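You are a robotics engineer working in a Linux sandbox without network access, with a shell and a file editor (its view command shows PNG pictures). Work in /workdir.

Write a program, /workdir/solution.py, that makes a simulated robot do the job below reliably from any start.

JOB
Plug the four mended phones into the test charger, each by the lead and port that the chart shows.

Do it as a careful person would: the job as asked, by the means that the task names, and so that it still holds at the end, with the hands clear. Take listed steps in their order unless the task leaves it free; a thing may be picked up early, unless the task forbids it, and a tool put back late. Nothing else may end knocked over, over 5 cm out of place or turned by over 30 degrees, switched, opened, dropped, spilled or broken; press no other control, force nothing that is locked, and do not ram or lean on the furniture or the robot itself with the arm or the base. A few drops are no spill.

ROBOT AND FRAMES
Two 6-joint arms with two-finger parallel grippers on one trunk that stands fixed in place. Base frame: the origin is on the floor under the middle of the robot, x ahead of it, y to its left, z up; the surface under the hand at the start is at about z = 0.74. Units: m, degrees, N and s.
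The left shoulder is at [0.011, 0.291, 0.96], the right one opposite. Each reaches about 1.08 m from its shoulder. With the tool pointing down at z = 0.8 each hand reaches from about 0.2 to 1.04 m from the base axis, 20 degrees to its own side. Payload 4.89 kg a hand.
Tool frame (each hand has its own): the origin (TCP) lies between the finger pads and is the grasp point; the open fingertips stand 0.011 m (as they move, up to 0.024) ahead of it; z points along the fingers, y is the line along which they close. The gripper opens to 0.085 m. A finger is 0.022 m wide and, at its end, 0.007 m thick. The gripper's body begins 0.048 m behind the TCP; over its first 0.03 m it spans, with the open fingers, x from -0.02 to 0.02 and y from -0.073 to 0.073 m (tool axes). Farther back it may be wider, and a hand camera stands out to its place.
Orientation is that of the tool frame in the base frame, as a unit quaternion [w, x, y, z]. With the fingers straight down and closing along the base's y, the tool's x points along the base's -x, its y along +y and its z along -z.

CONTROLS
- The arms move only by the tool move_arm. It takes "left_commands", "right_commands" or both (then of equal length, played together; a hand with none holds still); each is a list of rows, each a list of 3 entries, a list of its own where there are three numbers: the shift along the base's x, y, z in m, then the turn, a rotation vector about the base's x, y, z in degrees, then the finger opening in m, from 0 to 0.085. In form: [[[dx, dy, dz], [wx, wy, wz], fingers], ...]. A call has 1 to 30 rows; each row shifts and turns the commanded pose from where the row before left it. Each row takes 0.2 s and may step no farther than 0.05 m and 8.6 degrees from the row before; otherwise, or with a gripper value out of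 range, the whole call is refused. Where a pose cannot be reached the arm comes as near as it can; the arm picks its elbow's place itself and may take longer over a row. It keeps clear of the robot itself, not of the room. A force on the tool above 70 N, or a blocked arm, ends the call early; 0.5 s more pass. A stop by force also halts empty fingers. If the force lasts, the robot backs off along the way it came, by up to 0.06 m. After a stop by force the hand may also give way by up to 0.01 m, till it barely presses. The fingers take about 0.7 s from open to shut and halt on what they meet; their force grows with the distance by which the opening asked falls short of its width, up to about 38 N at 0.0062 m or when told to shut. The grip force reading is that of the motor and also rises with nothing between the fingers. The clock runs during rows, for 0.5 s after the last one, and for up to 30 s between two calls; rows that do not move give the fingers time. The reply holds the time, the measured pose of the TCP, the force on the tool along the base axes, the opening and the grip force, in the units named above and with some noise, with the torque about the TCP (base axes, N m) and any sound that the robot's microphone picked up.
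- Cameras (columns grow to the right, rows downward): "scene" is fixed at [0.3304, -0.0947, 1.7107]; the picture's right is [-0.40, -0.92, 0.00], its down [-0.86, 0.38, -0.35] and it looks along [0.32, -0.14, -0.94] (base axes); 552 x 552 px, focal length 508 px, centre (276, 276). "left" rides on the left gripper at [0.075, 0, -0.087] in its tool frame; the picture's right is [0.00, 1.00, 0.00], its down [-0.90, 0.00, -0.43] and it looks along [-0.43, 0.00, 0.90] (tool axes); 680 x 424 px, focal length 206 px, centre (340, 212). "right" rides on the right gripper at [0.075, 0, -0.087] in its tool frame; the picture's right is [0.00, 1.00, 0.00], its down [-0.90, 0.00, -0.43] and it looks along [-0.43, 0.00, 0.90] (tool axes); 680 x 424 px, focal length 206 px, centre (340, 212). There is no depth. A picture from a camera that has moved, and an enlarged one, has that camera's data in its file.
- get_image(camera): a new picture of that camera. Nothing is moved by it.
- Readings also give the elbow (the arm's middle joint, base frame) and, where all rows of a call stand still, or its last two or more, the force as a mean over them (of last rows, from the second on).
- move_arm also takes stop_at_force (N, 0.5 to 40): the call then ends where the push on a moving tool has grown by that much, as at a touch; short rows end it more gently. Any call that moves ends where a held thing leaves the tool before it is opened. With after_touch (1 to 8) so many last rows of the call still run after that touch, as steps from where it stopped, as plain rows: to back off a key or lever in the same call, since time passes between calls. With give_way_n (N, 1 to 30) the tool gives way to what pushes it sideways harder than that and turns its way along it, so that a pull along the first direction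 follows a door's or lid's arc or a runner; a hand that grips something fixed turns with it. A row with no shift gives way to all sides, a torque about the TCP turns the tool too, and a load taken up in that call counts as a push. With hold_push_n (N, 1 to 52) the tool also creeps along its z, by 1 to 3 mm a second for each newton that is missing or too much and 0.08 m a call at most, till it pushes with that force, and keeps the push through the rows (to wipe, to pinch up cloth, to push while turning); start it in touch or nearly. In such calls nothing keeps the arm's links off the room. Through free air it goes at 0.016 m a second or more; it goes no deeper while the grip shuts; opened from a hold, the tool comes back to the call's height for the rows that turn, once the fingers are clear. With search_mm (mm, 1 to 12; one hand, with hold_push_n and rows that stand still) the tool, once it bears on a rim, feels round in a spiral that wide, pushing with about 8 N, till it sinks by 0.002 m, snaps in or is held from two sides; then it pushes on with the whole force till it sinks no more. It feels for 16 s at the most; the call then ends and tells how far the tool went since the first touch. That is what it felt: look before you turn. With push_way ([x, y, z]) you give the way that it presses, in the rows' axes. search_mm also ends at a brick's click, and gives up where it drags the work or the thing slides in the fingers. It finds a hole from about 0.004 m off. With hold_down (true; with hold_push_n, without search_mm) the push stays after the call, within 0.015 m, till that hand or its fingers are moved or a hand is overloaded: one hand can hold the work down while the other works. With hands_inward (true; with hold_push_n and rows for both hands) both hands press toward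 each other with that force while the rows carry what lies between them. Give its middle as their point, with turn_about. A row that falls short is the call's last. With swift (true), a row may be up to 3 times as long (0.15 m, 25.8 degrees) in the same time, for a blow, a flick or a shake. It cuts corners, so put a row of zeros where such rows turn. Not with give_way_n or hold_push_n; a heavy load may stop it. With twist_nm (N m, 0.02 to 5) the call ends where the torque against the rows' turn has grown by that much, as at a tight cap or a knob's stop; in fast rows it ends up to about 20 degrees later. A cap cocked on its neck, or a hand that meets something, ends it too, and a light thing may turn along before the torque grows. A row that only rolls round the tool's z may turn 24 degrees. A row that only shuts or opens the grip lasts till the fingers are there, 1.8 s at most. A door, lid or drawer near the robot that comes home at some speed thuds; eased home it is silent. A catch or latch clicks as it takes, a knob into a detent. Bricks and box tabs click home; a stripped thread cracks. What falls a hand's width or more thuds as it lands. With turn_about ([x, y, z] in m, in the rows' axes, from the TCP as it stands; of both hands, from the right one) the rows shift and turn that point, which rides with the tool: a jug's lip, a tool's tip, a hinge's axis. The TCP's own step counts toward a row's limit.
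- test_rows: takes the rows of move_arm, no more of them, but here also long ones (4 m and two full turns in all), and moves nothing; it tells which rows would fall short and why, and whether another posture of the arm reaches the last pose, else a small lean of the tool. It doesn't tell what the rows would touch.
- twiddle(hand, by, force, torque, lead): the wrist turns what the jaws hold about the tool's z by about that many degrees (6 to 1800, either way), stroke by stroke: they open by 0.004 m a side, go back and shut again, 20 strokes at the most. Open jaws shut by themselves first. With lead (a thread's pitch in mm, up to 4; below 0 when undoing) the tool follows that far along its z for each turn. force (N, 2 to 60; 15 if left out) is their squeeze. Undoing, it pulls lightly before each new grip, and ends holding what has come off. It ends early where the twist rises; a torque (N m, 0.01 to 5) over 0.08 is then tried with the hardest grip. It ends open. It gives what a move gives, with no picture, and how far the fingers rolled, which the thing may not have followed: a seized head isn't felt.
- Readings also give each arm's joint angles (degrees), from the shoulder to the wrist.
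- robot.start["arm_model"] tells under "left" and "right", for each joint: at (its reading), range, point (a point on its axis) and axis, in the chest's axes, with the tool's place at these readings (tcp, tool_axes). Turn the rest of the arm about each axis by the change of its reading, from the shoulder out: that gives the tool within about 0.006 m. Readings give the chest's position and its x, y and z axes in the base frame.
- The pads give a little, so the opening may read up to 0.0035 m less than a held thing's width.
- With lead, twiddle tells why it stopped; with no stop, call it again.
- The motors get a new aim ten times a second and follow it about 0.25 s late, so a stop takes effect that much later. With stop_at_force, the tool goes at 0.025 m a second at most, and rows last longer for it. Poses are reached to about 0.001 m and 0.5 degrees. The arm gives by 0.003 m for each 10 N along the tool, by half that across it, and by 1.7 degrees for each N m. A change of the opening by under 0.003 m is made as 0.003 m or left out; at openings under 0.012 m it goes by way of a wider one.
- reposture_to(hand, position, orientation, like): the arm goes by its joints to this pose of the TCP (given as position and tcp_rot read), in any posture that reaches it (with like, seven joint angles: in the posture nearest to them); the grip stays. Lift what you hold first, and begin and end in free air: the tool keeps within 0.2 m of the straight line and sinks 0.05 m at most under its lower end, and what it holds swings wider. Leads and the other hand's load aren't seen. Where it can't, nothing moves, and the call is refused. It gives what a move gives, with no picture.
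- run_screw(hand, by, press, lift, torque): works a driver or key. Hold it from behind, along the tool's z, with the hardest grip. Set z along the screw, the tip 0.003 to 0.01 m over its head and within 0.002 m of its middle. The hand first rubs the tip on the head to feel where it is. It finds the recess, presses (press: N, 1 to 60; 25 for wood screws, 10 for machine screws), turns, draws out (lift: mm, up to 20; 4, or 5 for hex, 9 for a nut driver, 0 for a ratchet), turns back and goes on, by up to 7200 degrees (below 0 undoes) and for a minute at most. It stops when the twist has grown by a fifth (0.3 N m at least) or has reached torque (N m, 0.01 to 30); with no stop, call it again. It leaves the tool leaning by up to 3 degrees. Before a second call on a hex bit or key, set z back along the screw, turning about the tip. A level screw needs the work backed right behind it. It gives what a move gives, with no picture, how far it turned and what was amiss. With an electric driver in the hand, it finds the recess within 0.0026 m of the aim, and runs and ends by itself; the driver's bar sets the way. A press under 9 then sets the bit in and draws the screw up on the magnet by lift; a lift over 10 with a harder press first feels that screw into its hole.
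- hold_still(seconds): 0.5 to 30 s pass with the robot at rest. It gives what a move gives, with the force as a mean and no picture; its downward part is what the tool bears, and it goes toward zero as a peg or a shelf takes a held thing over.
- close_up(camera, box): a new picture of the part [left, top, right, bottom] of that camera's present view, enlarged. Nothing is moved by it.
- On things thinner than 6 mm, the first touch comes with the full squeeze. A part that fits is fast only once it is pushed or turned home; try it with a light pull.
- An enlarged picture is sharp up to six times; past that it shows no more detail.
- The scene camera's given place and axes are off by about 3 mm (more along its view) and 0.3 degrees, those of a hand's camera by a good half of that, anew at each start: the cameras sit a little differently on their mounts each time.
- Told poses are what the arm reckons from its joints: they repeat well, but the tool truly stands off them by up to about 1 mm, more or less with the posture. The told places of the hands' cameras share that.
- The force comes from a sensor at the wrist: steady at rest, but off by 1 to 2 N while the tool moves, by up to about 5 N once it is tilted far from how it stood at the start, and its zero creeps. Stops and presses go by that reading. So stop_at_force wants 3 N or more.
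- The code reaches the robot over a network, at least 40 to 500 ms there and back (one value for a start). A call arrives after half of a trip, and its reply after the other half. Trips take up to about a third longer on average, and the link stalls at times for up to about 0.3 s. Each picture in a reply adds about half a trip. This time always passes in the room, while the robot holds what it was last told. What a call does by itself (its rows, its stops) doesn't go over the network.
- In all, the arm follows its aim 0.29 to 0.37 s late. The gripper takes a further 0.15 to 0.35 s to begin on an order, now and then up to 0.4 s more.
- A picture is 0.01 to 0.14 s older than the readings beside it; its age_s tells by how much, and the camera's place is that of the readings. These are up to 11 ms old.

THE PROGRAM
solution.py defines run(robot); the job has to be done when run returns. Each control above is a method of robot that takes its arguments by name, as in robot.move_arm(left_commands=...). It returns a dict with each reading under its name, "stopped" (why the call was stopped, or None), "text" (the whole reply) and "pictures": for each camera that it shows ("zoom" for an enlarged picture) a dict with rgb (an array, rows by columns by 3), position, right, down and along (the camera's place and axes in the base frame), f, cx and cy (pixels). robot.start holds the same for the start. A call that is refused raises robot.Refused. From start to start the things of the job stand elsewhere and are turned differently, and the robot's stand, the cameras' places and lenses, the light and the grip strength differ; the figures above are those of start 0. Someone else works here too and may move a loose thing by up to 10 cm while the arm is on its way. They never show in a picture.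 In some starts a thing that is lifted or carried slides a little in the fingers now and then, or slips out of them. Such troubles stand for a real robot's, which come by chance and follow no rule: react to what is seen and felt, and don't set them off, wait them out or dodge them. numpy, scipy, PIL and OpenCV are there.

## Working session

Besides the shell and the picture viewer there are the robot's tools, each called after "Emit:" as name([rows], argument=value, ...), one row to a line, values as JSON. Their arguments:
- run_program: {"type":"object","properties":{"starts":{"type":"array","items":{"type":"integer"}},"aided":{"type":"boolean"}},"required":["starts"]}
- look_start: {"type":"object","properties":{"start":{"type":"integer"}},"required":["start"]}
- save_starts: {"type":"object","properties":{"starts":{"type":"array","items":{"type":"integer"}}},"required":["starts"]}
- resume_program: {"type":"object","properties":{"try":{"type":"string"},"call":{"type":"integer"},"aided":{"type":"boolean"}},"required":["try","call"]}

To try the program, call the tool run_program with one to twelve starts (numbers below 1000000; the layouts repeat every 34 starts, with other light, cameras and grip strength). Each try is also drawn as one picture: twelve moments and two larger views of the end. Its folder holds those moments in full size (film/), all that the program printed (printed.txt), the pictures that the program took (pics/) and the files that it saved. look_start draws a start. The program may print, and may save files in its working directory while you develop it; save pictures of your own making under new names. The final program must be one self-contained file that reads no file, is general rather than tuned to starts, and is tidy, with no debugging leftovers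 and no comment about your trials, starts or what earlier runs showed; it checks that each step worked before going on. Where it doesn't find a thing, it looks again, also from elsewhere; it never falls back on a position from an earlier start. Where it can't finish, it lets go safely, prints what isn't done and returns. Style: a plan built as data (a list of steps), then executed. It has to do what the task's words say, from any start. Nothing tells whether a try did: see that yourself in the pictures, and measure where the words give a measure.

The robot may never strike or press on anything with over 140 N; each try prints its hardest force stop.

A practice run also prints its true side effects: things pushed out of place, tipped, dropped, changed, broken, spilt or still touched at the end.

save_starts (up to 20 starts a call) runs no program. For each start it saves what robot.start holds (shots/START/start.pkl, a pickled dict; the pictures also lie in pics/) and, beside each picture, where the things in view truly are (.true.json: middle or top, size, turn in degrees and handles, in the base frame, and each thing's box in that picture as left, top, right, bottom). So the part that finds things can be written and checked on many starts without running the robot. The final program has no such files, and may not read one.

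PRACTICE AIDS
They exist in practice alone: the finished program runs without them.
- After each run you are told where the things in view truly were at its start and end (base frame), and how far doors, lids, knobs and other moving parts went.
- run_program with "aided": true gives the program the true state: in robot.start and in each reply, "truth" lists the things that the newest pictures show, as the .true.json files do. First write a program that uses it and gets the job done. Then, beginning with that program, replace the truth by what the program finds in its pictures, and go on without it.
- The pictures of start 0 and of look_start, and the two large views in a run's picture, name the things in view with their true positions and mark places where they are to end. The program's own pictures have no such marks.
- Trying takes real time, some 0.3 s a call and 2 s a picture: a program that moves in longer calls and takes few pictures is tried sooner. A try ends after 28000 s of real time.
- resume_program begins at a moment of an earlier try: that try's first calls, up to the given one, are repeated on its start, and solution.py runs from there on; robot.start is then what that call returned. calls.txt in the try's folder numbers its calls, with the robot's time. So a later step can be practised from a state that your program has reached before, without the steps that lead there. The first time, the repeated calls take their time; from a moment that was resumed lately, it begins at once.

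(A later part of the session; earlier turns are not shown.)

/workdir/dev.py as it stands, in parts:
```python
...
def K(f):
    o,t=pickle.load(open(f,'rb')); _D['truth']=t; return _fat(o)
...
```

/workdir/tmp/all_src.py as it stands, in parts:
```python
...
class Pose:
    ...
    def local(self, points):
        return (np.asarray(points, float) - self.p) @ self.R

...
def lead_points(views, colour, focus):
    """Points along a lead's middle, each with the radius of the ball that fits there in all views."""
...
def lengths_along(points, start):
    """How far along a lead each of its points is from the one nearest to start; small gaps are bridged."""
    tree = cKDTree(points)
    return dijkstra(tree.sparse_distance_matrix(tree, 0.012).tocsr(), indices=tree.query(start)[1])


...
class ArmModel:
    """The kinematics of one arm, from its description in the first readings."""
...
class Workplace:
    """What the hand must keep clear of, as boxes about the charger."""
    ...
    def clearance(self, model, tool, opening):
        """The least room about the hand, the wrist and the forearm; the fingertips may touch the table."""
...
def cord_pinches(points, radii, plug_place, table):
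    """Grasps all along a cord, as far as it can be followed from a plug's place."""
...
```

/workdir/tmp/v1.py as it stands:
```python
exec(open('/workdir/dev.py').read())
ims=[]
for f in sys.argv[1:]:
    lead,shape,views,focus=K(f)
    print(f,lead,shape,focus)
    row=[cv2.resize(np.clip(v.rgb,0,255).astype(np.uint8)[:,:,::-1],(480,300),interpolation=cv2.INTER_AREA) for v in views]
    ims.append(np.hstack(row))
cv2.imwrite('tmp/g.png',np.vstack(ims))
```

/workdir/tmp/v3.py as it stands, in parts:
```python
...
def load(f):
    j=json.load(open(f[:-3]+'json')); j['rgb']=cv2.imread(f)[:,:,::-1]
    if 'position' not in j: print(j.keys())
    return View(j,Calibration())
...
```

```bash
cd /workdir && python3 tmp/v1.py runs/015_start31/k052_survey.pkl runs/015_start31/k055_survey.pkl runs/015_start31/k058_survey.pkl runs/015_start31/k061_survey.pkl; for s in 0 1 2 4 6 7 8 9 10 11 12 31; do echo "== $s"; grep -B8 -A14 "lay_pose" runs/015_start$s/log.txt | grep "STEP\|spot 0.[0-3]\|lay_\|closed" | cut -c1-110 | awk '!/spot/{print; p=0} /spot/{if(!p)print; p=1}' | head -40; done | head -230
```

```text
runs/015_start31/k052_survey.pkl red slim [ 0.7909 -0.1293  0.7405]
runs/015_start31/k055_survey.pkl red slim [ 0.7312 -0.2061  0.7405]
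runs/015_start31/k058_survey.pkl red slim [ 0.7371 -0.2194  0.7405]
runs/015_start31/k061_survey.pkl red slim [ 0.7278 -0.2061  0.7405]
== 0
STEP the blue lead into the white phone 0 (408.3, 30, 177)
  spot 0.11 1.0 slim p[ 0.5918 -0.1293  0.7468] head -154 pitch -0 roll 76 | slim blue plug err [-0.5  0.  -0.
  lay_out 0.0 0.1
  closed 0.0081 [-0.  -0.3 -0.2]
  lay_pose [-0.213 -0.035 -0.036] 165 -52
STEP the blue lead into the white phone 1 (477.5, 34, 211)
  spot 0.09 1.0 slim p[ 0.5166 -0.1962  0.7441] head -154 pitch 1 roll 3 | slim blue plug err [-0.7  0.1  0.1]
  closed 0.0129 [0.6 0.5 0.7]
STEP the orange lead into port 3 0 (562.5, 37, 248)
== 1
STEP the blue lead into the white phone 0 (382.0, 24, 165)
  spot 0.1 1.0 slim p[ 0.6942 -0.1354  0.747 ] head -150 pitch -0 roll -90 | slim blue plug err [-0.1  0.   1.
  lay_out 0.0 0.2
  closed 0.0081 [0.3 0.1 0.5]
  lay_pose [-0.207 -0.053 -0.036] -130 -52
STEP the blue lead into the white phone 1 (439.9, 26, 193)
  spot 0.09 1.0 slim p[ 0.6259 -0.2152  0.7443] head -143 pitch 0 roll 2 | slim blue plug err [-0.6  0.2  0.3]
  closed 0.0127 [ 0.7  1.5 -0.3]
STEP the orange lead into port 3 0 (527.4, 29, 229)
STEP the red lead into the black phone 0 (839.8, 46, 344)
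  spot 0.1 1.0 slim p[ 0.7263 -0.1007  0.751 ] head 147 pitch -25 roll 90 | slim red plug err [-1.1  0.9  0.3]
  lay_out 0.0 0.2
  closed 0.0081 [-0.   0.  -0.5]
  lay_pose [-0.217 -0.104 -0.036] 130 -52
STEP the red lead into the black phone 1 (913.1, 51, 378)
  spot 0.09 1.0 slim p[ 0.6584 -0.2495  0.7463] head 175 pitch -0 roll 14 | slim red plug err [0.2 0.4 0.3]
  closed 0.0127 [-0.7  0.7 -1.4]
== 2
STEP the blue lead into the white phone 0 (392.6, 31, 175)
  spot 0.11 1.0 slim p[ 0.692  -0.1743  0.7471] head -156 pitch -0 roll 75 | slim blue plug err [-0.3 -0.   0.
  lay_out 0.0 0.1
  closed 0.008 [0.2 0.1 0.7]
  lay_pose [-0.207 -0.053 -0.036] -130 -52
STEP the blue lead into the white phone 1 (447.5, 33, 203)
  spot 0.08 1.0 slim p[ 0.626  -0.2638  0.7436] head -144 pitch 0 roll 0 | slim blue plug err [-0.4  0.7 -0.4]
  closed 0.0132 [0.8 0.2 0.5]
STEP the red lead into the black phone 0 (850.4, 55, 367)
  spot 0.1 1.0 slim p[ 0.7226 -0.127   0.7502] head 133 pitch -22 roll -90 | slim red plug err [ 0.   0.5 -0.5
  lay_out 0.0 0.3
  closed 0.008 [0.1 0.2 0.6]
  lay_pose [-0.213 -0.123 -0.036] 135 -52
STEP the red lead into the black phone 1 (920.8, 59, 401)
  spot 0.09 1.0 slim p[ 0.6759 -0.3201  0.7462] head -177 pitch -1 roll 18 | slim red plug err [-0.3 -0.1 -0.8
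  closed 0.0152 [ 0.2  0.5 -0.7]
STEP the red lead into the black phone 2 (972.3, 63, 434)
  spot 0.08 1.0 slim p[ 0.6759 -0.3188  0.746 ] head -177 pitch -1 roll 15 | slim red plug err [-0.4  0.3 -1. 
  lay_out 0.0 0.0
  closed 0.0152 [-0.4 -0.1 -1. ]
  lay_pose [-0.199 -0.159 -0.036] -155 0
STEP the red lead into the black phone 3 (1030.2, 66, 468)
  spot 0.09 1.0 slim p[ 0.6602 -0.3524  0.7463] head -170 pitch -0 roll 22 | slim red plug err [-0.  -0.3 -0.7
  closed 0.0135 [-0.1  0.8 -1.1]
== 4
  spot 0.14 1.0 slim p[ 0.7088 -0.0944  0.7474] head -158 pitch -2 roll 40 | slim yellow plug err [-0.5 -1.1 -
  lay_out 0.0 0.1
  closed 0.0079 [-0.1  0.3  0.2]
  lay_pose [-0.219  0.047 -0.036] -175 -52
STEP the yellow lead into the pink phone 1 (227.0, 25, 125)
  spot 0.13 1.0 slim p[ 0.63   -0.1139  0.7445] head -156 pitch 0 roll 3 | slim yellow plug err [-0.4 -1.6  0.
  closed 0.0132 [ 0.8 -0.1  0.3]
STEP the blue lead into the white phone 0 (396.2, 35, 199)
  spot 0.09 1.0 slim p[ 0.6926 -0.1399  0.7477] head -150 pitch -0 roll 78 | slim blue plug err [-0.7 -0.6  0.
  lay_out 0.0 0.2
  closed 0.0079 [-0.2 -0.3  0.6]
  lay_pose [-0.207 -0.053 -0.036] -130 -52
STEP the blue lead into the white phone 1 (444.6, 37, 227)
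  spot 0.09 1.0 slim p[ 0.626  -0.2178  0.7445] head -143 pitch 0 roll 2 | slim blue plug err [-0.4 -0.4  0.5]
  closed 0.0132 [ 0.2 -0.2  0.3]
STEP the orange lead into port 3 0 (520.0, 40, 264)
== 6
  spot 0.15 1.0 slim p[ 0.708  -0.0895  0.7469] head -159 pitch -1 roll 31 | slim yellow plug err [ 0.7 -0.2 -
  lay_out 0.0 0.1
  closed 0.0144 [0.5 0.2 0.3]
  lay_pose [-0.191 -0.044 -0.036] -150 0
STEP the yellow lead into the pink phone 1 (274.4, 21, 125)
  spot 0.18 1.0 slim p[ 0.7186 -0.0927  0.7454] head -155 pitch -1 roll 10 | slim yellow plug err [ 1.3 -0.4 -
  closed 0.0132 [0.3 0.1 0.4]
STEP the blue lead into the white phone 0 (488.6, 31, 205)
  spot 0.12 1.0 slim p[ 0.6986 -0.1383  0.7466] head -148 pitch -0 roll 88 | slim blue plug err [ 1.3  0.1 -0.
  lay_out 0.0 0.2
  closed 0.008 [0.3 0.1 0.9]
  lay_pose [-0.207 -0.053 -0.036] -130 -52
STEP the blue lead into the white phone 1 (563.0, 35, 239)
  spot 0.09 1.0 slim p[ 0.6287 -0.2176  0.7438] head -142 pitch 0 roll 0 | slim blue plug err [ 0.3 -0.1 -0.2]
  closed 0.0128 [ 0.4  1.1 -0.2]
== 7
STEP the yellow lead into the pink phone 0 (177.8, 14, 91)
  spot 0.17 1.0 slim p[ 0.7217 -0.1561  0.7472] head 1 pitch 0 roll -88 | slim yellow plug err [ 0.9 -0.1  1.2
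  lay_out 0.0 0.0
  closed 0.0079 [-0.1  0.7 -1.3]
  lay_pose [-0.217  0.028 -0.036] -170 -52
STEP the yellow lead into the pink phone 1 (236.9, 17, 120)
  spot 0.13 1.0 slim p[ 0.6369 -0.2039  0.7508] head -125 pitch 2 roll 11 | slim yellow plug err [1.4 0.7 0.8]
  closed 0.0132 [ 0.7 -0.6  0.6]
== 8
== 9
  spot 0.16 1.0 slim p[ 0.6162 -0.0835  0.747 ] head -158 pitch -1 roll 12 | slim yellow plug err [-0.1 -0.2  
  lay_out 0.0 0.1
  closed 0.008 [0.4 0.1 0.3]
  lay_pose [-0.179  0.001 -0.036] -160 -52
STEP the yellow lead into the pink phone 1 (247.7, 20, 126)
  spot 0.15 1.0 slim p[ 0.5559 -0.1588  0.7456] head -148 pitch -1 roll 8 | slim yellow plug err [ 0.5 -0.4  0
  closed 0.0136 [ 0.4  0.9 -0.7]
STEP the blue lead into the white phone 0 (431.8, 28, 200)
  spot 0.1 1.0 slim p[ 0.597  -0.1385  0.7478] head -149 pitch 0 roll 74 | slim blue plug err [-0.4 -1.1  0.8]
  lay_out 0.0 0.2
  closed 0.008 [-0.2  0.1  0.2]
  lay_pose [-0.207 -0.053 -0.036] -130 -52
STEP the blue lead into the white phone 1 (487.0, 30, 228)
  spot 0.09 1.0 slim p[ 0.5289 -0.2154  0.7445] head -142 pitch 0 roll 0 | slim blue plug err [-0.5 -1.   0.5]
  closed 0.0133 [-0.3 -0.3 -0.6]
STEP the orange lead into port 3 0 (567.7, 33, 264)
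STEP the red lead into the black phone 0 (848.9, 47, 373)
  spot 0.09 1.0 slim p[ 0.6191 -0.0538  0.752 ] head 124 pitch -23 roll -81 | slim red plug err [ 0.4 -0.4  1.
  lay_out 0.0 0.3
  closed 0.008 [ 0.2 -0.1  0.1]
  lay_pose [-0.22  -0.066 -0.036] 150 -52
STEP the red lead into the black phone 1 (907.4, 50, 401)
  spot 0.11 1.0 slim p[ 0.5324 -0.2125  0.7458] head -166 pitch -0 roll 7 | slim red plug err [ 0.1 -0.4  0.8]
  closed 0.0133 [ 0.4  0.3 -0.7]
== 10
STEP the blue lead into the white phone 0 (348.9, 23, 170)
  spot 0.18 1.0 slim p[ 0.6866 -0.1835  0.7502] head -103 pitch -17 roll 87 | slim blue plug err [-0.2  0.2  0
  lay_out 0.0 0.4
  closed 0.0079 [0.1 0.1 0.4]
  lay_pose [-0.207 -0.053 -0.036] -130 -52
STEP the blue lead into the white phone 1 (400.7, 26, 198)
  spot 0.1 1.0 slim p[ 0.6308 -0.2634  0.744 ] head -145 pitch 0 roll 2 | slim blue plug err [ 0.4 -0.  -0. ]
  closed 0.013 [ 0.5  0.9 -0.3]
STEP the orange lead into port 3 0 (479.2, 28, 235)
  spot 0.08 0.34 wide p[ 0.6983 -0.0185  0.7452] head 79 pitch -2 roll -2 | wide red plug err [0.5 0.4 0.2]
  lay_out 0.0 2.8
  closed 0.0173 [-0.2 -0.1 -0.4]
  lay_pose [-0.07   0.16  -0.036] 0 0
STEP the red lead into port 4 3 (793.2, 64, 388)
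  spot 0.09 0.36 wide p[ 0.7561 -0.0554  0.7443] head 1 pitch 1 roll -0 | wide red plug err [ 1.1 -0.4 -0.6]
  closed 0.0173 [-0.4  0.7 -0.1]
== 11
  spot 0.17 1.0 slim p[ 0.7198 -0.0779  0.7462] head -160 pitch -1 roll 90 | slim yellow plug err [ 0.5 -0.6 -
  lay_out 0.0 0.1
  closed 0.008 [-0.   0.2  0.6]
  lay_pose [-0.217  0.028 -0.036] -170 -52
STEP the yellow lead into the pink phone 1 (244.6, 21, 125)
  spot 0.14 1.0 slim p[ 0.6329 -0.1302  0.7435] head -152 pitch 0 roll 2 | slim yellow plug err [ 0.5  0.1 -0.
  closed 0.0131 [0.1 0.4 0.3]
STEP the blue lead into the white phone 0 (422.0, 29, 199)
  spot 0.11 1.0 slim p[ 0.6906 -0.1318  0.7463] head -154 pitch -0 roll 85 | slim blue plug err [ 0.3 -0.5 -0.
  lay_out 0.0 0.1
  closed 0.008 [-0.4 -0.4  0.5]
  lay_pose [-0.207 -0.053 -0.036] -130 -52
STEP the blue lead into the white phone 1 (486.9, 33, 233)
  spot 0.1 1.0 slim p[ 0.627  -0.217   0.7437] head -143 pitch 0 roll 2 | slim blue plug err [ 0.6 -0.6 -0.3]
  closed 0.0131 [-0.1  0.7  0.1]
STEP the orange lead into port 3 0 (569.3, 36, 270)
== 12
STEP the red lead into the black phone 0 (692.8, 45, 302)
  spot 0.11 1.0 slim p[ 0.7179 -0.0946  0.7498] head 143 pitch -23 roll 90 | slim red plug err [-0.6 -0.  -0.9
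  lay_out 0.0 0.2
  closed 0.008 [0.2 0.1 0.9]
  lay_pose [-0.217 -0.104 -0.036] 130 -52
STEP the red lead into the black phone 1 (762.8, 48, 336)
  spot 0.1 1.0 slim p[ 0.6162 -0.2618  0.7459] head -180 pitch 0 roll 13 | slim red plug err [-0.1 -0.8 -0.1]
  closed 0.0131 [ 0.3  0.8 -0.3]
== 31
STEP the yellow lead into the pink phone 1 (255.0, 21, 124)
  spot 0.16 1.0 slim p[ 0.7156 -0.0934  0.7472] head -156 pitch -0 roll 41 | slim yellow plug err [ 0.3 -0.1 -
  lay_out 0.0 0.1
  closed 0.0081 [0.3 0.6 0.3]
  lay_pose [-0.217  0.028 -0.036] -170 -52
STEP the yellow lead into the pink phone 2 (323.6, 24, 158)
  spot 0.15 1.0 slim p[ 0.6328 -0.1292  0.7443] head -152 pitch 1 roll 1 | slim yellow plug err [0.5 0.2 0.3]
  closed 0.0128 [ 0.2  0.2 -0.5]
STEP the blue lead into the white phone 0 (521.8, 34, 236)
  spot 0.11 1.0 slim p[ 0.6818 -0.1276  0.7471] head -156 pitch -0 roll 83 | slim blue plug err [0.5 0.7 0.1]
  lay_out 0.0 0.1
  closed 0.0081 [0.5 0.5 0.6]
  lay_pose [-0.207 -0.053 -0.036] -130 -52
STEP the blue lead into the white phone 1 (593.2, 37, 270)
  spot 0.09 1.0 slim p[ 0.6268 -0.2152  0.744 ] head -143 pitch 0 roll 0 | slim blue plug err [ 0.4  0.3 -0. ]
  closed 0.0128 [ 0.6 -0.2 -0.4]
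STEP the orange lead into port 3 0 (678.7, 40, 306)
STEP the red lead into port 4 0 (884.0, 49, 385)
  spot 0.32 0.46 wide p[0.6874 0.0319 0.7441] head -145 pitch 0 roll 0 | wide red plug err [-2.4 -1.6  0.1]
  lay_out 0.042 4.2
  closed 0.0029 [-0.9  0.4  0.3]
  lay_pose [-0.112  0.16  -0.036] 0 0
STEP the red lead into port 4 1 (944.5, 56, 414)
  spot 0.07 0.35 wide p[ 0.7584 -0.0005  0.7456] head 6 pitch -3 roll -0 | wide red plug err [0.4 0.7 0.5]
  closed 0.0168 [-0.6  0.7 -0.4]
STEP the red lead into the black phone 0 (1068.3, 67, 457)
  spot 0.1 1.0 slim p[ 0.7064 -0.0731  0.7491] head 115 pitch -7 roll -88 | slim red plug err [0.7 0.2 1.2]
  lay_out 0.0 0.4
  closed 0.0081 [ 0.7 -0.3 -0.3]
  lay_pose [-0.217 -0.104 -0.036] 130 -52
STEP the red lead into the black phone 1 (1143.0, 70, 491)
  spot 0.13 1.0 slim p[ 0.6256 -0.2441  0.7484] head -174 pitch -8 roll 84 | slim red plug err [ 0.3  0.9 -0.5
  lay_out 0.0 0.0
  closed 0.0081 [ 0.1 -0.2 -0.7]
  lay_pose [-0.207  0.009 -0.036] 160 52
STEP the red lead into the black phone 2 (1210.0, 75, 525)
  spot 0.11 1.0 slim p[ 0.6162 -0.163   0.7497] head 150 pitch -11 roll -89 | slim red plug err [-0.1  0.6  0.
  lay_out 0.0 0.2
  closed 0.0081 [ 0.7  0.1 -0.3]
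  lay_pose [-0.217 -0.104 -0.036] 130 -52
```

View /workdir/tmp/g.png

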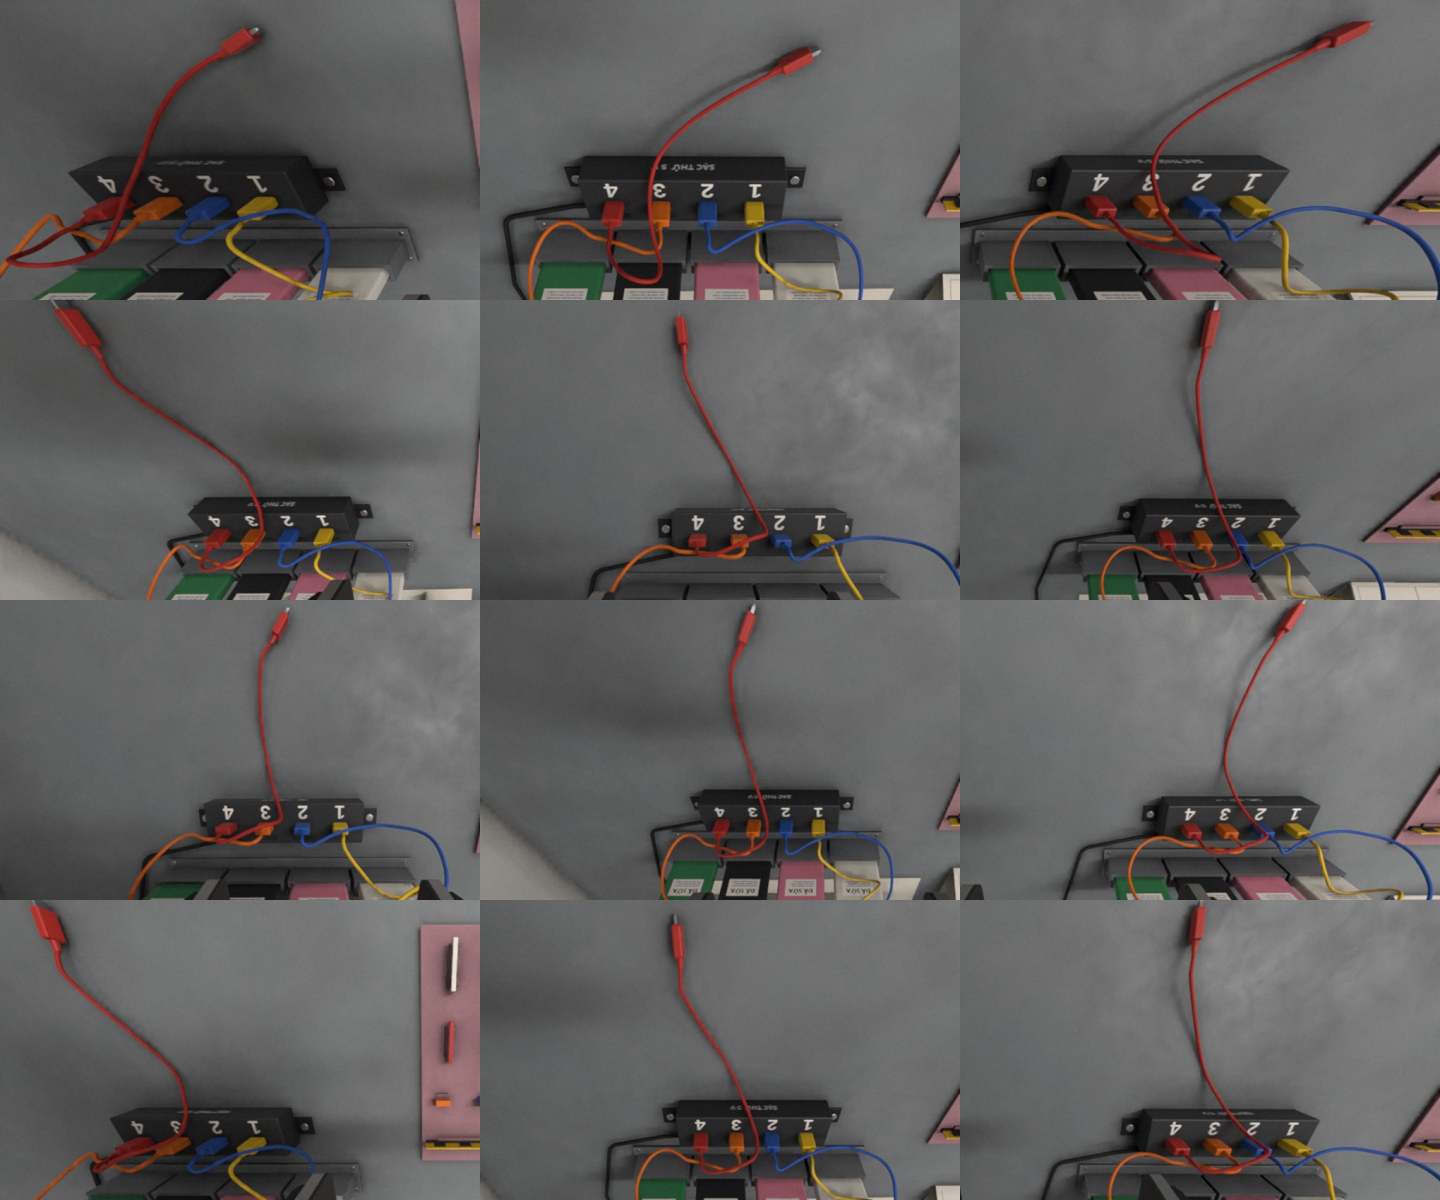

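```bash
cd /workdir && grep -v "sight " runs/015_start8/log.txt | cut -c1-160 | head -70; ls runs/015_start8/*survey.pkl | head; python3 tmp/v1.py $(ls runs/015_start8/*survey.pkl | head -5)
```

```text
charger [ 0.8245 -0.167   0.776 ]
fixture (array([ 0.8262, -0.165 ,  0.777 ]), np.float64(-0.12275093111546571), array([[ 0.9035, -0.0422,  0.8869],
       [ 0.9033, -0.1242,  0.8869],
       [ 0.9031, -0.2062,  0.8869],
       [ 0.9029, -0.2882,  0.8869]]), array([ 1.3891,  1.0771, -0.5982, -0.0867,  0.0065, -0.1197]))
chart [(1, 'yellow', 'pink'), (2, 'blue', 'white'), (3, 'orange', 'green'), (4, 'red', 'black')]
STEP the yellow lead into port 1 0 (73.6, 5, 49)
  kept 1 survey
  spot 0.07 0.36 wide p[ 0.7413 -0.0946  0.7444] head 27 pitch 0 roll -0 | wide yellow plug err [ 1.2 -0.1  0.4]
  spot 0.27 0.16 wide p[ 0.7659 -0.1385  0.7443] head 27 pitch 0 roll 0 | slim yellow plug err [ 1.8 -0.   0.3]
  spot 0.08 0.35 wide p[ 0.7413 -0.0946  0.7444] head 27 pitch 0 roll -0 | wide yellow plug err [ 1.2 -0.1  0.4]
  grasp (np.float64(1.6), 0.029)
  hover 0.13 wide p[ 0.7411 -0.0943  0.7445] head 27 pitch 0 roll -1 | wide yellow plug err [1.  0.1 0.5]
  closed 0.0169 [ 0.3  1.1 -1. ]
  kept 4 inspect
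  tilt [ 0.1 -0.9 -0. ]
  inspect [0.04 0.08] [-0.6 -0.   0.4] [ 0.  -0.1  0. ]  wide yellow plug err [ 0.4  0.1 -0.4]
  push 20 [ 9.4  0.2 -0.2] snap 0.0173
review []
STEP the yellow lead into the pink phone 0 (178.2, 12, 85)
  kept 6 survey
  spot 0.19 1.0 slim p[ 0.7818 -0.1512  0.747 ] head 28 pitch 0 roll -87 | slim yellow plug err [ 0.1 -0.5  1. ]
  spot 0.19 1.0 slim p[ 0.7803 -0.152   0.7467] head 28 pitch 0 roll -23 | slim yellow plug err [-1.4 -1.4  0.7]
  grasp []
  lay_out 0.034 3.5
  closed 0.0007 [ 0.2 -0.4  0.9]
  TROUBLE the fingers did not get the lead
review ['the yellow lead into the pink phone']
review ['the yellow lead into the pink phone']
STEP the yellow lead into the pink phone 1 (224.1, 16, 110)
  kept 8 survey
  spot 0.22 1.0 slim p[ 0.7935 -0.1399  0.748 ] head 94 pitch 1 roll -81 | slim yellow plug err [ 0.6 -0.6  2. ]
  spot 0.51 1.0 slim p[ 0.8459 -0.1141  0.7601] head 39 pitch -67 roll 80 | wide yellow plug err [ 19.7 -15.3 -27.2]
  kept 9 survey
  spot 0.18 1.0 slim p[ 0.7934 -0.14    0.7479] head 93 pitch -0 roll -81 | slim yellow plug err [ 0.4 -0.8  1.9]
  grasp []
  TROUBLE the lead cannot be taken as it lies
review ['the yellow lead into the pink phone']
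review ['the yellow lead into the pink phone']
STEP the yellow lead into the pink phone 2 (262.7, 21, 133)
  kept 11 survey
  spot 0.19 1.0 slim p[ 0.7937 -0.1396  0.7478] head 93 pitch 0 roll -80 | slim yellow plug err [ 0.8 -0.3  1.8]
  spot 0.28 1.0 slim p[ 0.7948 -0.1451  0.7464] head 91 pitch -4 roll -9 | slim yellow plug err [ 1.8 -5.9  0.4]
  spot 0.55 1.0 slim p[ 0.8467 -0.1061  0.7626] head 28 pitch -87 roll 66 | wide yellow plug err [ 20.7  -7.1 -24.7]
  kept 12 survey
  spot 0.16 1.0 slim p[ 0.7937 -0.1401  0.7475] head 93 pitch -0 roll -84 | slim yellow plug err [ 0.8 -0.8  1.5]
  spot 0.23 1.0 slim p[ 0.7941 -0.145   0.7473] head 93 pitch -1 roll -86 | slim yellow plug err [ 1.1 -5.7  1.3]
  grasp []
  TROUBLE the lead cannot be taken as it lies
review ['the yellow lead into the pink phone']
review ['the yellow lead into the pink phone']
STEP the yellow lead into the pink phone 3 (300.6, 28, 156)
  kept 14 survey
  spot 0.22 1.0 slim p[ 0.7931 -0.1402  0.7486] head 92 pitch 0 roll -79 | slim yellow plug err [ 0.1 -0.9  2.6]
  spot 0.34 1.0 slim p[ 0.795 -0.146  0.747] head -75 pitch -8 roll -11 | slim yellow plug err [ 1.9 -5.3  1.1]
  spot 0.45 1.0 slim p[ 0.8283 -0.1017  0.7794] head 11 pitch -60 roll -35 | wide yellow plug err [ 2.  -2.7 -8. ]
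  kept 15 survey
  spot 0.21 1.0 slim p[ 0.7928 -0.1405  0.7484] head 92 pitch 0 roll -78 | slim yellow plug err [-0.2 -1.2  2.3]
  spot 0.33 1.0 slim p[ 0.7949 -0.1469  0.7465] head 99 pitch 9 roll 7 | slim yellow plug err [ 2.  -7.6  0.3]
  spot 0.45 1.0 slim p[ 0.8283 -0.102   0.7799] head -2 pitch -63 roll -48 | wide yellow plug err [ 2.  -3.  -7.5]
  grasp []
  TROUBLE the lead cannot be taken as it lies
review ['the yellow lead into the pink phone']
review ['the yellow lead into the pink phone']
STEP the yellow lead into the pink phone 4 (341.8, 34, 179)
  kept 17 survey
  spot 0.2 1.0 slim p[ 0.7934 -0.1399  0.748 ] head 94 pitch 1 roll -79 | slim yellow plug err [ 0.4 -0.7  2. ]
  spot 0.45 1.0 slim p[ 0.7948 -0.1531  0.7473] head 93 pitch 0 roll -36 | slim yellow plug err [  1.8 -13.9   1.3]
  spot 0.47 1.0 slim p[ 0.8462 -0.1131  0.7595] head 42 pitch -57 roll 82 | wide yellow plug err [ 19.9 -14.3 -27.9]
  kept 18 survey
runs/015_start8/k001_survey.pkl
runs/015_start8/k006_survey.pkl
runs/015_start8/k008_survey.pkl
runs/015_start8/k009_survey.pkl
runs/015_start8/k011_survey.pkl
runs/015_start8/k012_survey.pkl
runs/015_start8/k014_survey.pkl
runs/015_start8/k015_survey.pkl
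runs/015_start8/k017_survey.pkl
runs/015_start8/k018_survey.pkl
runs/015_start8/k001_survey.pkl yellow wide [ 0.7507 -0.1151  0.741 ]
runs/015_start8/k006_survey.pkl yellow slim [ 0.7935 -0.1408  0.741 ]
runs/015_start8/k008_survey.pkl yellow slim [ 0.8205 -0.1987  0.741 ]
runs/015_start8/k009_survey.pkl yellow slim [ 0.7935 -0.1399  0.748 ]
runs/015_start8/k011_survey.pkl yellow slim [ 0.8334 -0.1743  0.741 ]
```

View /workdir/tmp/g.png

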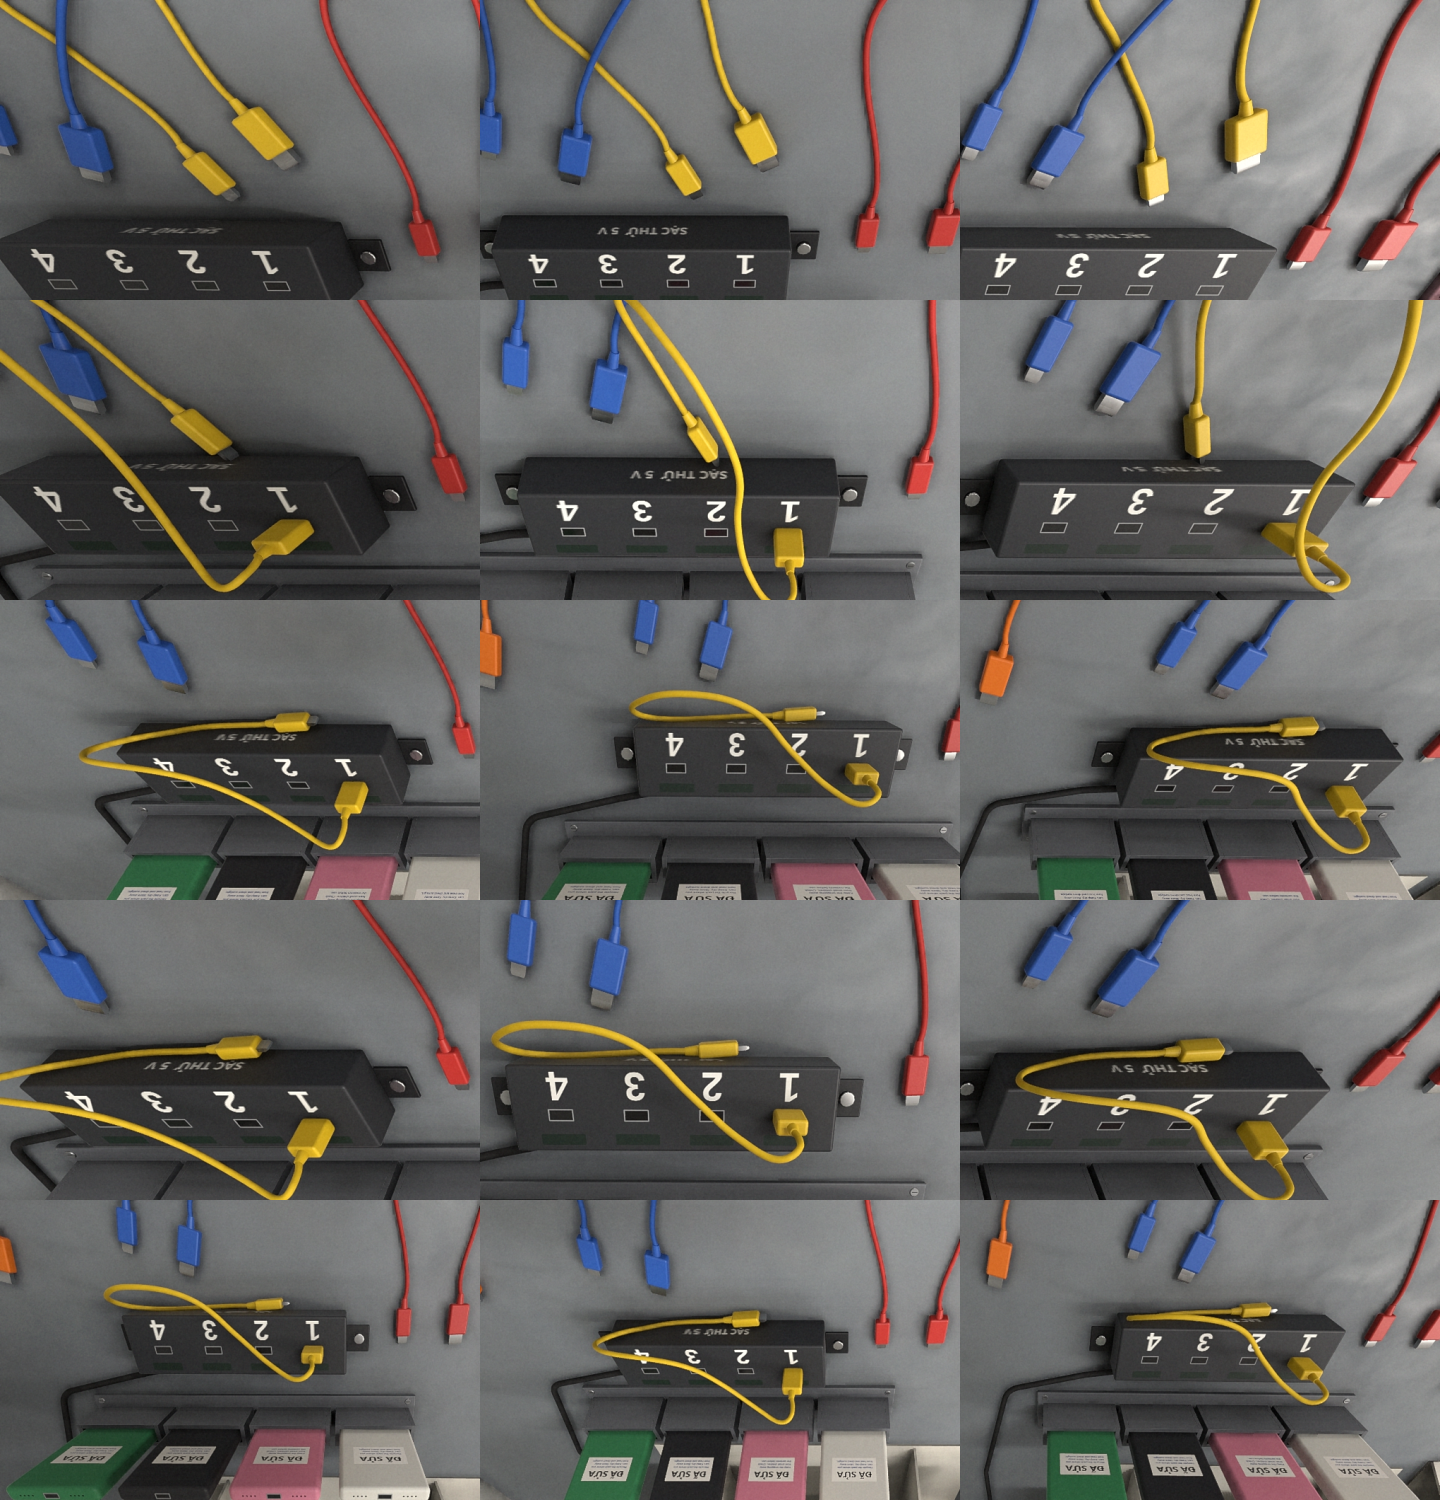

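```bash
cd /workdir && cat tmp/t6.py | head -70; ls start0 shots 2>/dev/null | head -20; cat > tmp/t13.py <<'EOF'
exec(open('/workdir/dev.py').read())
st=pickle.load(open(sorted(glob.glob('/workdir/shots/*/start.pkl'))[0],'rb'))
model=ArmModel(st,'right')
charger=Pose(np.array([0.8262,-0.165,0.777]),np.eye(3))
phones=np.array([[0.9035,-0.0422,0.8869],[0.9033,-0.1242,0.8869],[0.9031,-0.2062,0.8869],[0.9029,-0.2882,0.8869]])
wp=Workplace(charger,phones)
for f in ('k009','k012','k015'):
    lead,shape,views,focus=K(f'runs/015_start8/{f}_survey.pkl')
    pts,r=lead_points(views,lead,focus)
    end=np.array([0.7935,-0.14,0.748])
    L=lengths_along(pts,end)
    print(f,len(pts),np.isfinite(L).sum(),L[np.isfinite(L)].max())
    for b in np.arange(0.034,0.2,0.008):
        h=np.abs(L-b)<0.003
        if h.any(): print('  ',round(b,3),charger.local(pts[h].mean(0)).round(3),np.ptp(pts[h],axis=0).round(3),r[h].max().round(4))
    gs=cord_pinches(pts,r,end,wp.table)
    print(len(gs),[(round(g.behind,3),round(wp.clearance(model,g.pose,g.opening),3)) for g in gs[::12]])
EOF
timeout 300 python3 tmp/t13.py
```

```text
exec(open('/workdir/dev.py').read())
os.chdir('/workdir/tmp')
def note(*a): pass
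class Fake:
    class Refused(Exception): pass
    def __init__(s,n):
        s.start=pickle.load(open(f'/workdir/shots/{n}/start.pkl','rb')); s.r=dict(s.start); s.m={h:ArmModel(s.start,h) for h in ('left','right')}; s.rows=0; s.w=None; s.low=9; s.bad=0
    def move_arm(s,**k):
        h='left' if 'left_commands' in k else 'right'; r=s.r=dict(s.r,stopped=None)
        w,*v=r[h+'_tcp_rot']; P=Pose(np.array(r[h+'_position']),Rotation.from_quat([*v,w]).as_matrix()); q=None
        for i,(d,t,o) in enumerate(k[h+'_commands']):
            assert np.linalg.norm(d)<=.05 and np.linalg.norm(t)<=8.6
            P=Pose(P.p+d,Rotation.from_rotvec(np.radians(t)).as_matrix()@P.R); s.rows+=1
            if i%2 and i<len(k[h+'_commands'])-1: continue
            q=s.m[h].solve(P)
            if q is None or abs(q[5])>175: s.bad+=1
            elif h=='right' and s.w: s.low=min(s.low,s.w.clearance(s.m[h],P,o))
        x,y,z,w=Rotation.from_matrix(P.R).as_quat(); r[h+'_tcp_rot']=[w,x,y,z]; r[h+'_position']=P.p; r[h+'_width']=o if o else 0.008
        if q is not None: r[h+'_joint angles']=np.insert(q,2,0)
        return r
    def rep(s,*a):
        if s.bad or s.low<0.0005 or '-v' in sys.argv: print('  ',*a,'unreachable rows' if s.bad else 'ok',s.bad,'clear',round(s.low,3))
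        s.low=9; s.bad=0
Arm.close_up=lambda *a: None
none=(np.zeros((0,3)),np.zeros(0))
for n,c in ((0,[.726,-.165,.776]),(0,[.826,-.265,.776]),(0,[.826,-.165,.776]),(0,[.726,-.265,.776])):
    print(c)
    f=Fake(n); j=Job(f); j.park_watcher(); j.charger=ch=Pose(np.array(c),np.eye(3)); H=j.hand
    ph=ch.place([[.077,y,.11] for y in (.123,.041,-.041,-.123)]); f.w=j.workplace=Workplace(ch,ph)
    H.move(Pose(np.array(SEARCH_PLACES[0]),tool_frame(0,0)))
    H.aim_camera(j.near_charger(-0.22,.05,.32), tool_frame(0, 62))
    for sh in (SLIM,WIDE): j.post_watcher(sh); print('  post',ch.local((j.watcher.pose@j.watcher.camera).p),j.watcher.joints)
    j.park_watcher(); f.rep('setup')
    for places in REVIEW_PLACES:
        for p in places: j.look_from(j.near_charger(*p), j.near_charger(0.04, 0, 0.105),.1); f.rep('review',p)
    j.overview(); f.rep('overview')
    for fx,fy in ((-.15,0),(0,-.25),(-.05,.23),(-.24,-.1)):
        for S in SURVEY_PLACES:
            j.overview()
            for x,y,h in S: j.look_from(j.near_charger(x, np.clip(fy + y, -0.21 + 0.12 * (y >= 0), 0.34), h), j.near_charger(fx,fy,0), .1); f.rep('survey',fx,fy,x,y)
    j.bench_places=lambda *a: np.zeros((0,3))
    class OV: other_leads=lambda s,c: None
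    for k,kp in ((0,1),(3,2),(2,3)):
        wide=Step('red',Socket('p',WIDE,Pose(port_places(ch)[k],ch.R))); slim=Step('red',Socket('q',SLIM,Pose(ph[kp],ch.R))); wide.mate,slim.mate=slim,wide
        for st,head,pos,roll in ((wide,20,(-.1,.05),0),(wide,77,(-.13,.2),0),(wide,-10,(0,-.25),0),(slim,-135,(-.15,.02),0),(slim,100,(-.1,.1),90),(slim,-160,(-.2,-.05),90),(slim,-160,(-.2,-.05),-20)):
            wide.gap=0 if st is slim else None
            pl=Plug(st.socket.shape,Pose(j.near_charger(*pos,.0045 if not roll else .0065),turn(Z,head)@turn(X,roll)),0); sv=Survey(pl,[],none,none)
            j.overview()
            g=best_grasp(plugging_grasps(pl,.74),H.model,j.workplace,*none)
            if g:
                j.hover_over(g); H.move(g.pose)
                for p in j.way_to_socket(st,hold_of(st.socket.shape,st.socket.shape.leans[0])): H.move(p)
                j.leave_socket(); j.rise(); f.rep('carry',k,head,pos,roll); j.overview()
            elif abs(roll)<30: print('   no grasp',k,head,pos,roll)
            try: j.lay_out(st,sv,OV()); j.rise()
            except Trouble as t: print('   trouble',t,k,head,pos)
            f.rep('lay',k,head,pos,roll)
        for st in (wide,slim):
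            st.gap=0.004; j.overview(); j.press_again(st); j.rise(); f.rep('press',k,st.socket.name)
shots:
0
1
10
11
12
13
14
15
16
17
18
19
2
20
21
22
23
24
25
k009 727 323 0.1273128789237298
   0.034 [-0.032 -0.009 -0.027] [0.002 0.006 0.003] 0.0023
   0.042 [-0.03  -0.016 -0.03 ] [0.01  0.008 0.012] 0.0023
   0.05 [-0.034 -0.024 -0.024] [0.007 0.007 0.009] 0.0025
   0.058 [-0.035 -0.031 -0.022] [0.011 0.009 0.015] 0.0024
   0.066 [-0.032 -0.04  -0.025] [0.012 0.012 0.016] 0.0022
   0.074 [-0.03  -0.049 -0.025] [0.001 0.005 0.003] 0.0022
   0.082 [-0.03  -0.057 -0.023] [0.001 0.005 0.003] 0.0023
   0.09 [-0.03  -0.064 -0.021] [0.001 0.005 0.003] 0.0023
   0.098 [-0.031 -0.072 -0.018] [0.001 0.005 0.003] 0.0023
   0.106 [-0.032 -0.079 -0.013] [0.001 0.005 0.003] 0.0025
   0.114 [-0.034 -0.085 -0.008] [0.002 0.005 0.004] 0.0022
   0.122 [-0.036 -0.09  -0.001] [0.002 0.003 0.004] 0.002
   0.13 [-0.038 -0.091  0.003] [0.001 0.    0.   ] 0.0019
108 [(np.float64(0.034), np.float64(-0.015)), (np.float64(0.042), np.float64(-0.017)), (np.float64(0.05), np.float64(-0.013)), (np.float64(0.074), np.float64(-0.015)), (np.float64(0.082), np.float64(-0.015)), (np.float64(0.09), np.float64(-0.015)), (np.float64(0.098), np.float64(-0.015)), (np.float64(0.106), np.float64(-0.013)), (np.float64(0.114), np.float64(-0.013))]
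k012 656 275 0.13302741756222164
   0.034 [-0.032 -0.008 -0.028] [0.001 0.006 0.003] 0.0023
   0.042 [-0.031 -0.016 -0.029] [0.001 0.005 0.001] 0.0026
   0.05 [-0.031 -0.024 -0.029] [0.001 0.005 0.001] 0.0022
   0.058 [-0.03  -0.031 -0.029] [0.001 0.005 0.001] 0.0025
   0.066 [-0.027 -0.039 -0.032] [0.007 0.006 0.01 ] 0.0027
   0.074 [-0.029 -0.047 -0.027] [0.007 0.008 0.012] 0.0022
   0.082 [-0.03  -0.055 -0.025] [0.001 0.005 0.003] 0.0023
   0.09 [-0.03  -0.062 -0.022] [0.001 0.004 0.003] 0.0025
   0.098 [-0.03  -0.07  -0.019] [0.001 0.003 0.003] 0.0025
   0.106 [-0.031 -0.077 -0.015] [0.001 0.004 0.004] 0.0025
   0.114 [-0.033 -0.084 -0.011] [0.002 0.005 0.004] 0.0025
   0.122 [-0.035 -0.089 -0.003] [0.002 0.004 0.004] 0.0023
   0.13 [-0.038 -0.092  0.004] [0.002 0.002 0.004] 0.002
132 [(np.float64(0.034), np.float64(-0.014)), (np.float64(0.042), np.float64(-0.015)), (np.float64(0.05), np.float64(-0.015)), (np.float64(0.058), np.float64(-0.017)), (np.float64(0.066), np.float64(-0.016)), (np.float64(0.074), np.float64(-0.017)), (np.float64(0.082), np.float64(-0.016)), (np.float64(0.09), np.float64(-0.015)), (np.float64(0.098), np.float64(-0.016)), (np.float64(0.106), np.float64(-0.013)), (np.float64(0.114), np.float64(-0.013))]
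k015 727 391 0.12081437135786112
   0.034 [-0.033 -0.008 -0.027] [0.002 0.006 0.006] 0.0021
   0.042 [-0.032 -0.015 -0.028] [0.004 0.006 0.007] 0.0017
   0.05 [-0.032 -0.024 -0.027] [0.002 0.005 0.004] 0.0021
   0.058 [-0.032 -0.033 -0.027] [0.002 0.003 0.004] 0.0021
   0.066 [-0.031 -0.039 -0.026] [0.002 0.005 0.004] 0.002
   0.074 [-0.031 -0.048 -0.025] [0.003 0.006 0.004] 0.0019
   0.082 [-0.031 -0.055 -0.022] [0.003 0.004 0.006] 0.0019
   0.09 [-0.031 -0.063 -0.02 ] [0.004 0.005 0.007] 0.0021
   0.098 [-0.031 -0.07  -0.017] [0.004 0.006 0.007] 0.0021
   0.106 [-0.032 -0.078 -0.013] [0.004 0.006 0.007] 0.0021
   0.114 [-0.034 -0.084 -0.007] [0.006 0.007 0.01 ] 0.002
   0.122 [-0.036 -0.088 -0.002] [0.001 0.003 0.001] 0.0019
132 [(np.float64(0.034), np.float64(-0.014)), (np.float64(0.042), np.float64(-0.015)), (np.float64(0.05), np.float64(-0.014)), (np.float64(0.058), np.float64(-0.014)), (np.float64(0.066), np.float64(-0.014)), (np.float64(0.074), np.float64(-0.015)), (np.float64(0.082), np.float64(-0.014)), (np.float64(0.09), np.float64(-0.014)), (np.float64(0.098), np.float64(-0.014)), (np.float64(0.106), np.float64(-0.013)), (np.float64(0.114), np.float64(-0.012))]
```

```bash
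cd /workdir && grep -h "  review" runs/015_start*/log.txt | awk '{$1="";print}' | sort | uniq -c | sort -k1nr | head -5; for s in 0 1 2 4 6 7 8 9 10 11 12 31; do echo "== $s"; grep "  review" runs/015_start$s/log.txt | cut -c10-100 | awk 'NR<=3 || NR%9==0' | head -12; done; grep -h "  push" runs/015_start*/log.txt | awk '{print $2, $(NF-1)}' | sort | uniq -c
```

```text
      1  the red lead into port 4 0.06 [-1.6 -2.2 1.1]
      1  the red lead into port 4 0.06 [-1.8 -2. 1.1]
      1  the red lead into port 4 0.06 [-1.8 -2.1 1.1]
      1  the red lead into port 4 0.06 [-2.1 -1.9 0.6]
      1  the red lead into port 4 0.06 [-2.6 -2. 0.6]
== 0
the yellow lead into port 1 0.1 [1.3 0.  0.4]
== 1
== 2
== 4
the red lead into the black phone 0.26 [-0.1  0.2 -1.2]
== 6
== 7
== 8
the red lead into port 4 0.06 [-1.8 -2.   1.1]
the red lead into port 4 0.06 [-2.1 -1.9  0.6]
the red lead into the black phone 0.15 [-1.7 -2.  -0.8]
the red lead into the black phone 0.15 [-1.6 -2.2 -0.2]
== 9
the red lead into the black phone 0.13 [ 0.3 -0.  -2.5]
== 10
== 11
the yellow lead into the pink phone 0.07 [-1.2 -0.1 -0.4]
the yellow lead into the pink phone 0.08 [-1.3 -0.1 -0.1]
== 12
the yellow lead into the pink phone 0.14 [-1.2 -0.1 -1.5]
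the yellow lead into the pink phone 0.14 [-1.3  0.3 -1. ]
== 31
      9 20 None
     91 20 snap
      5 34 snap
      1 40 None
```

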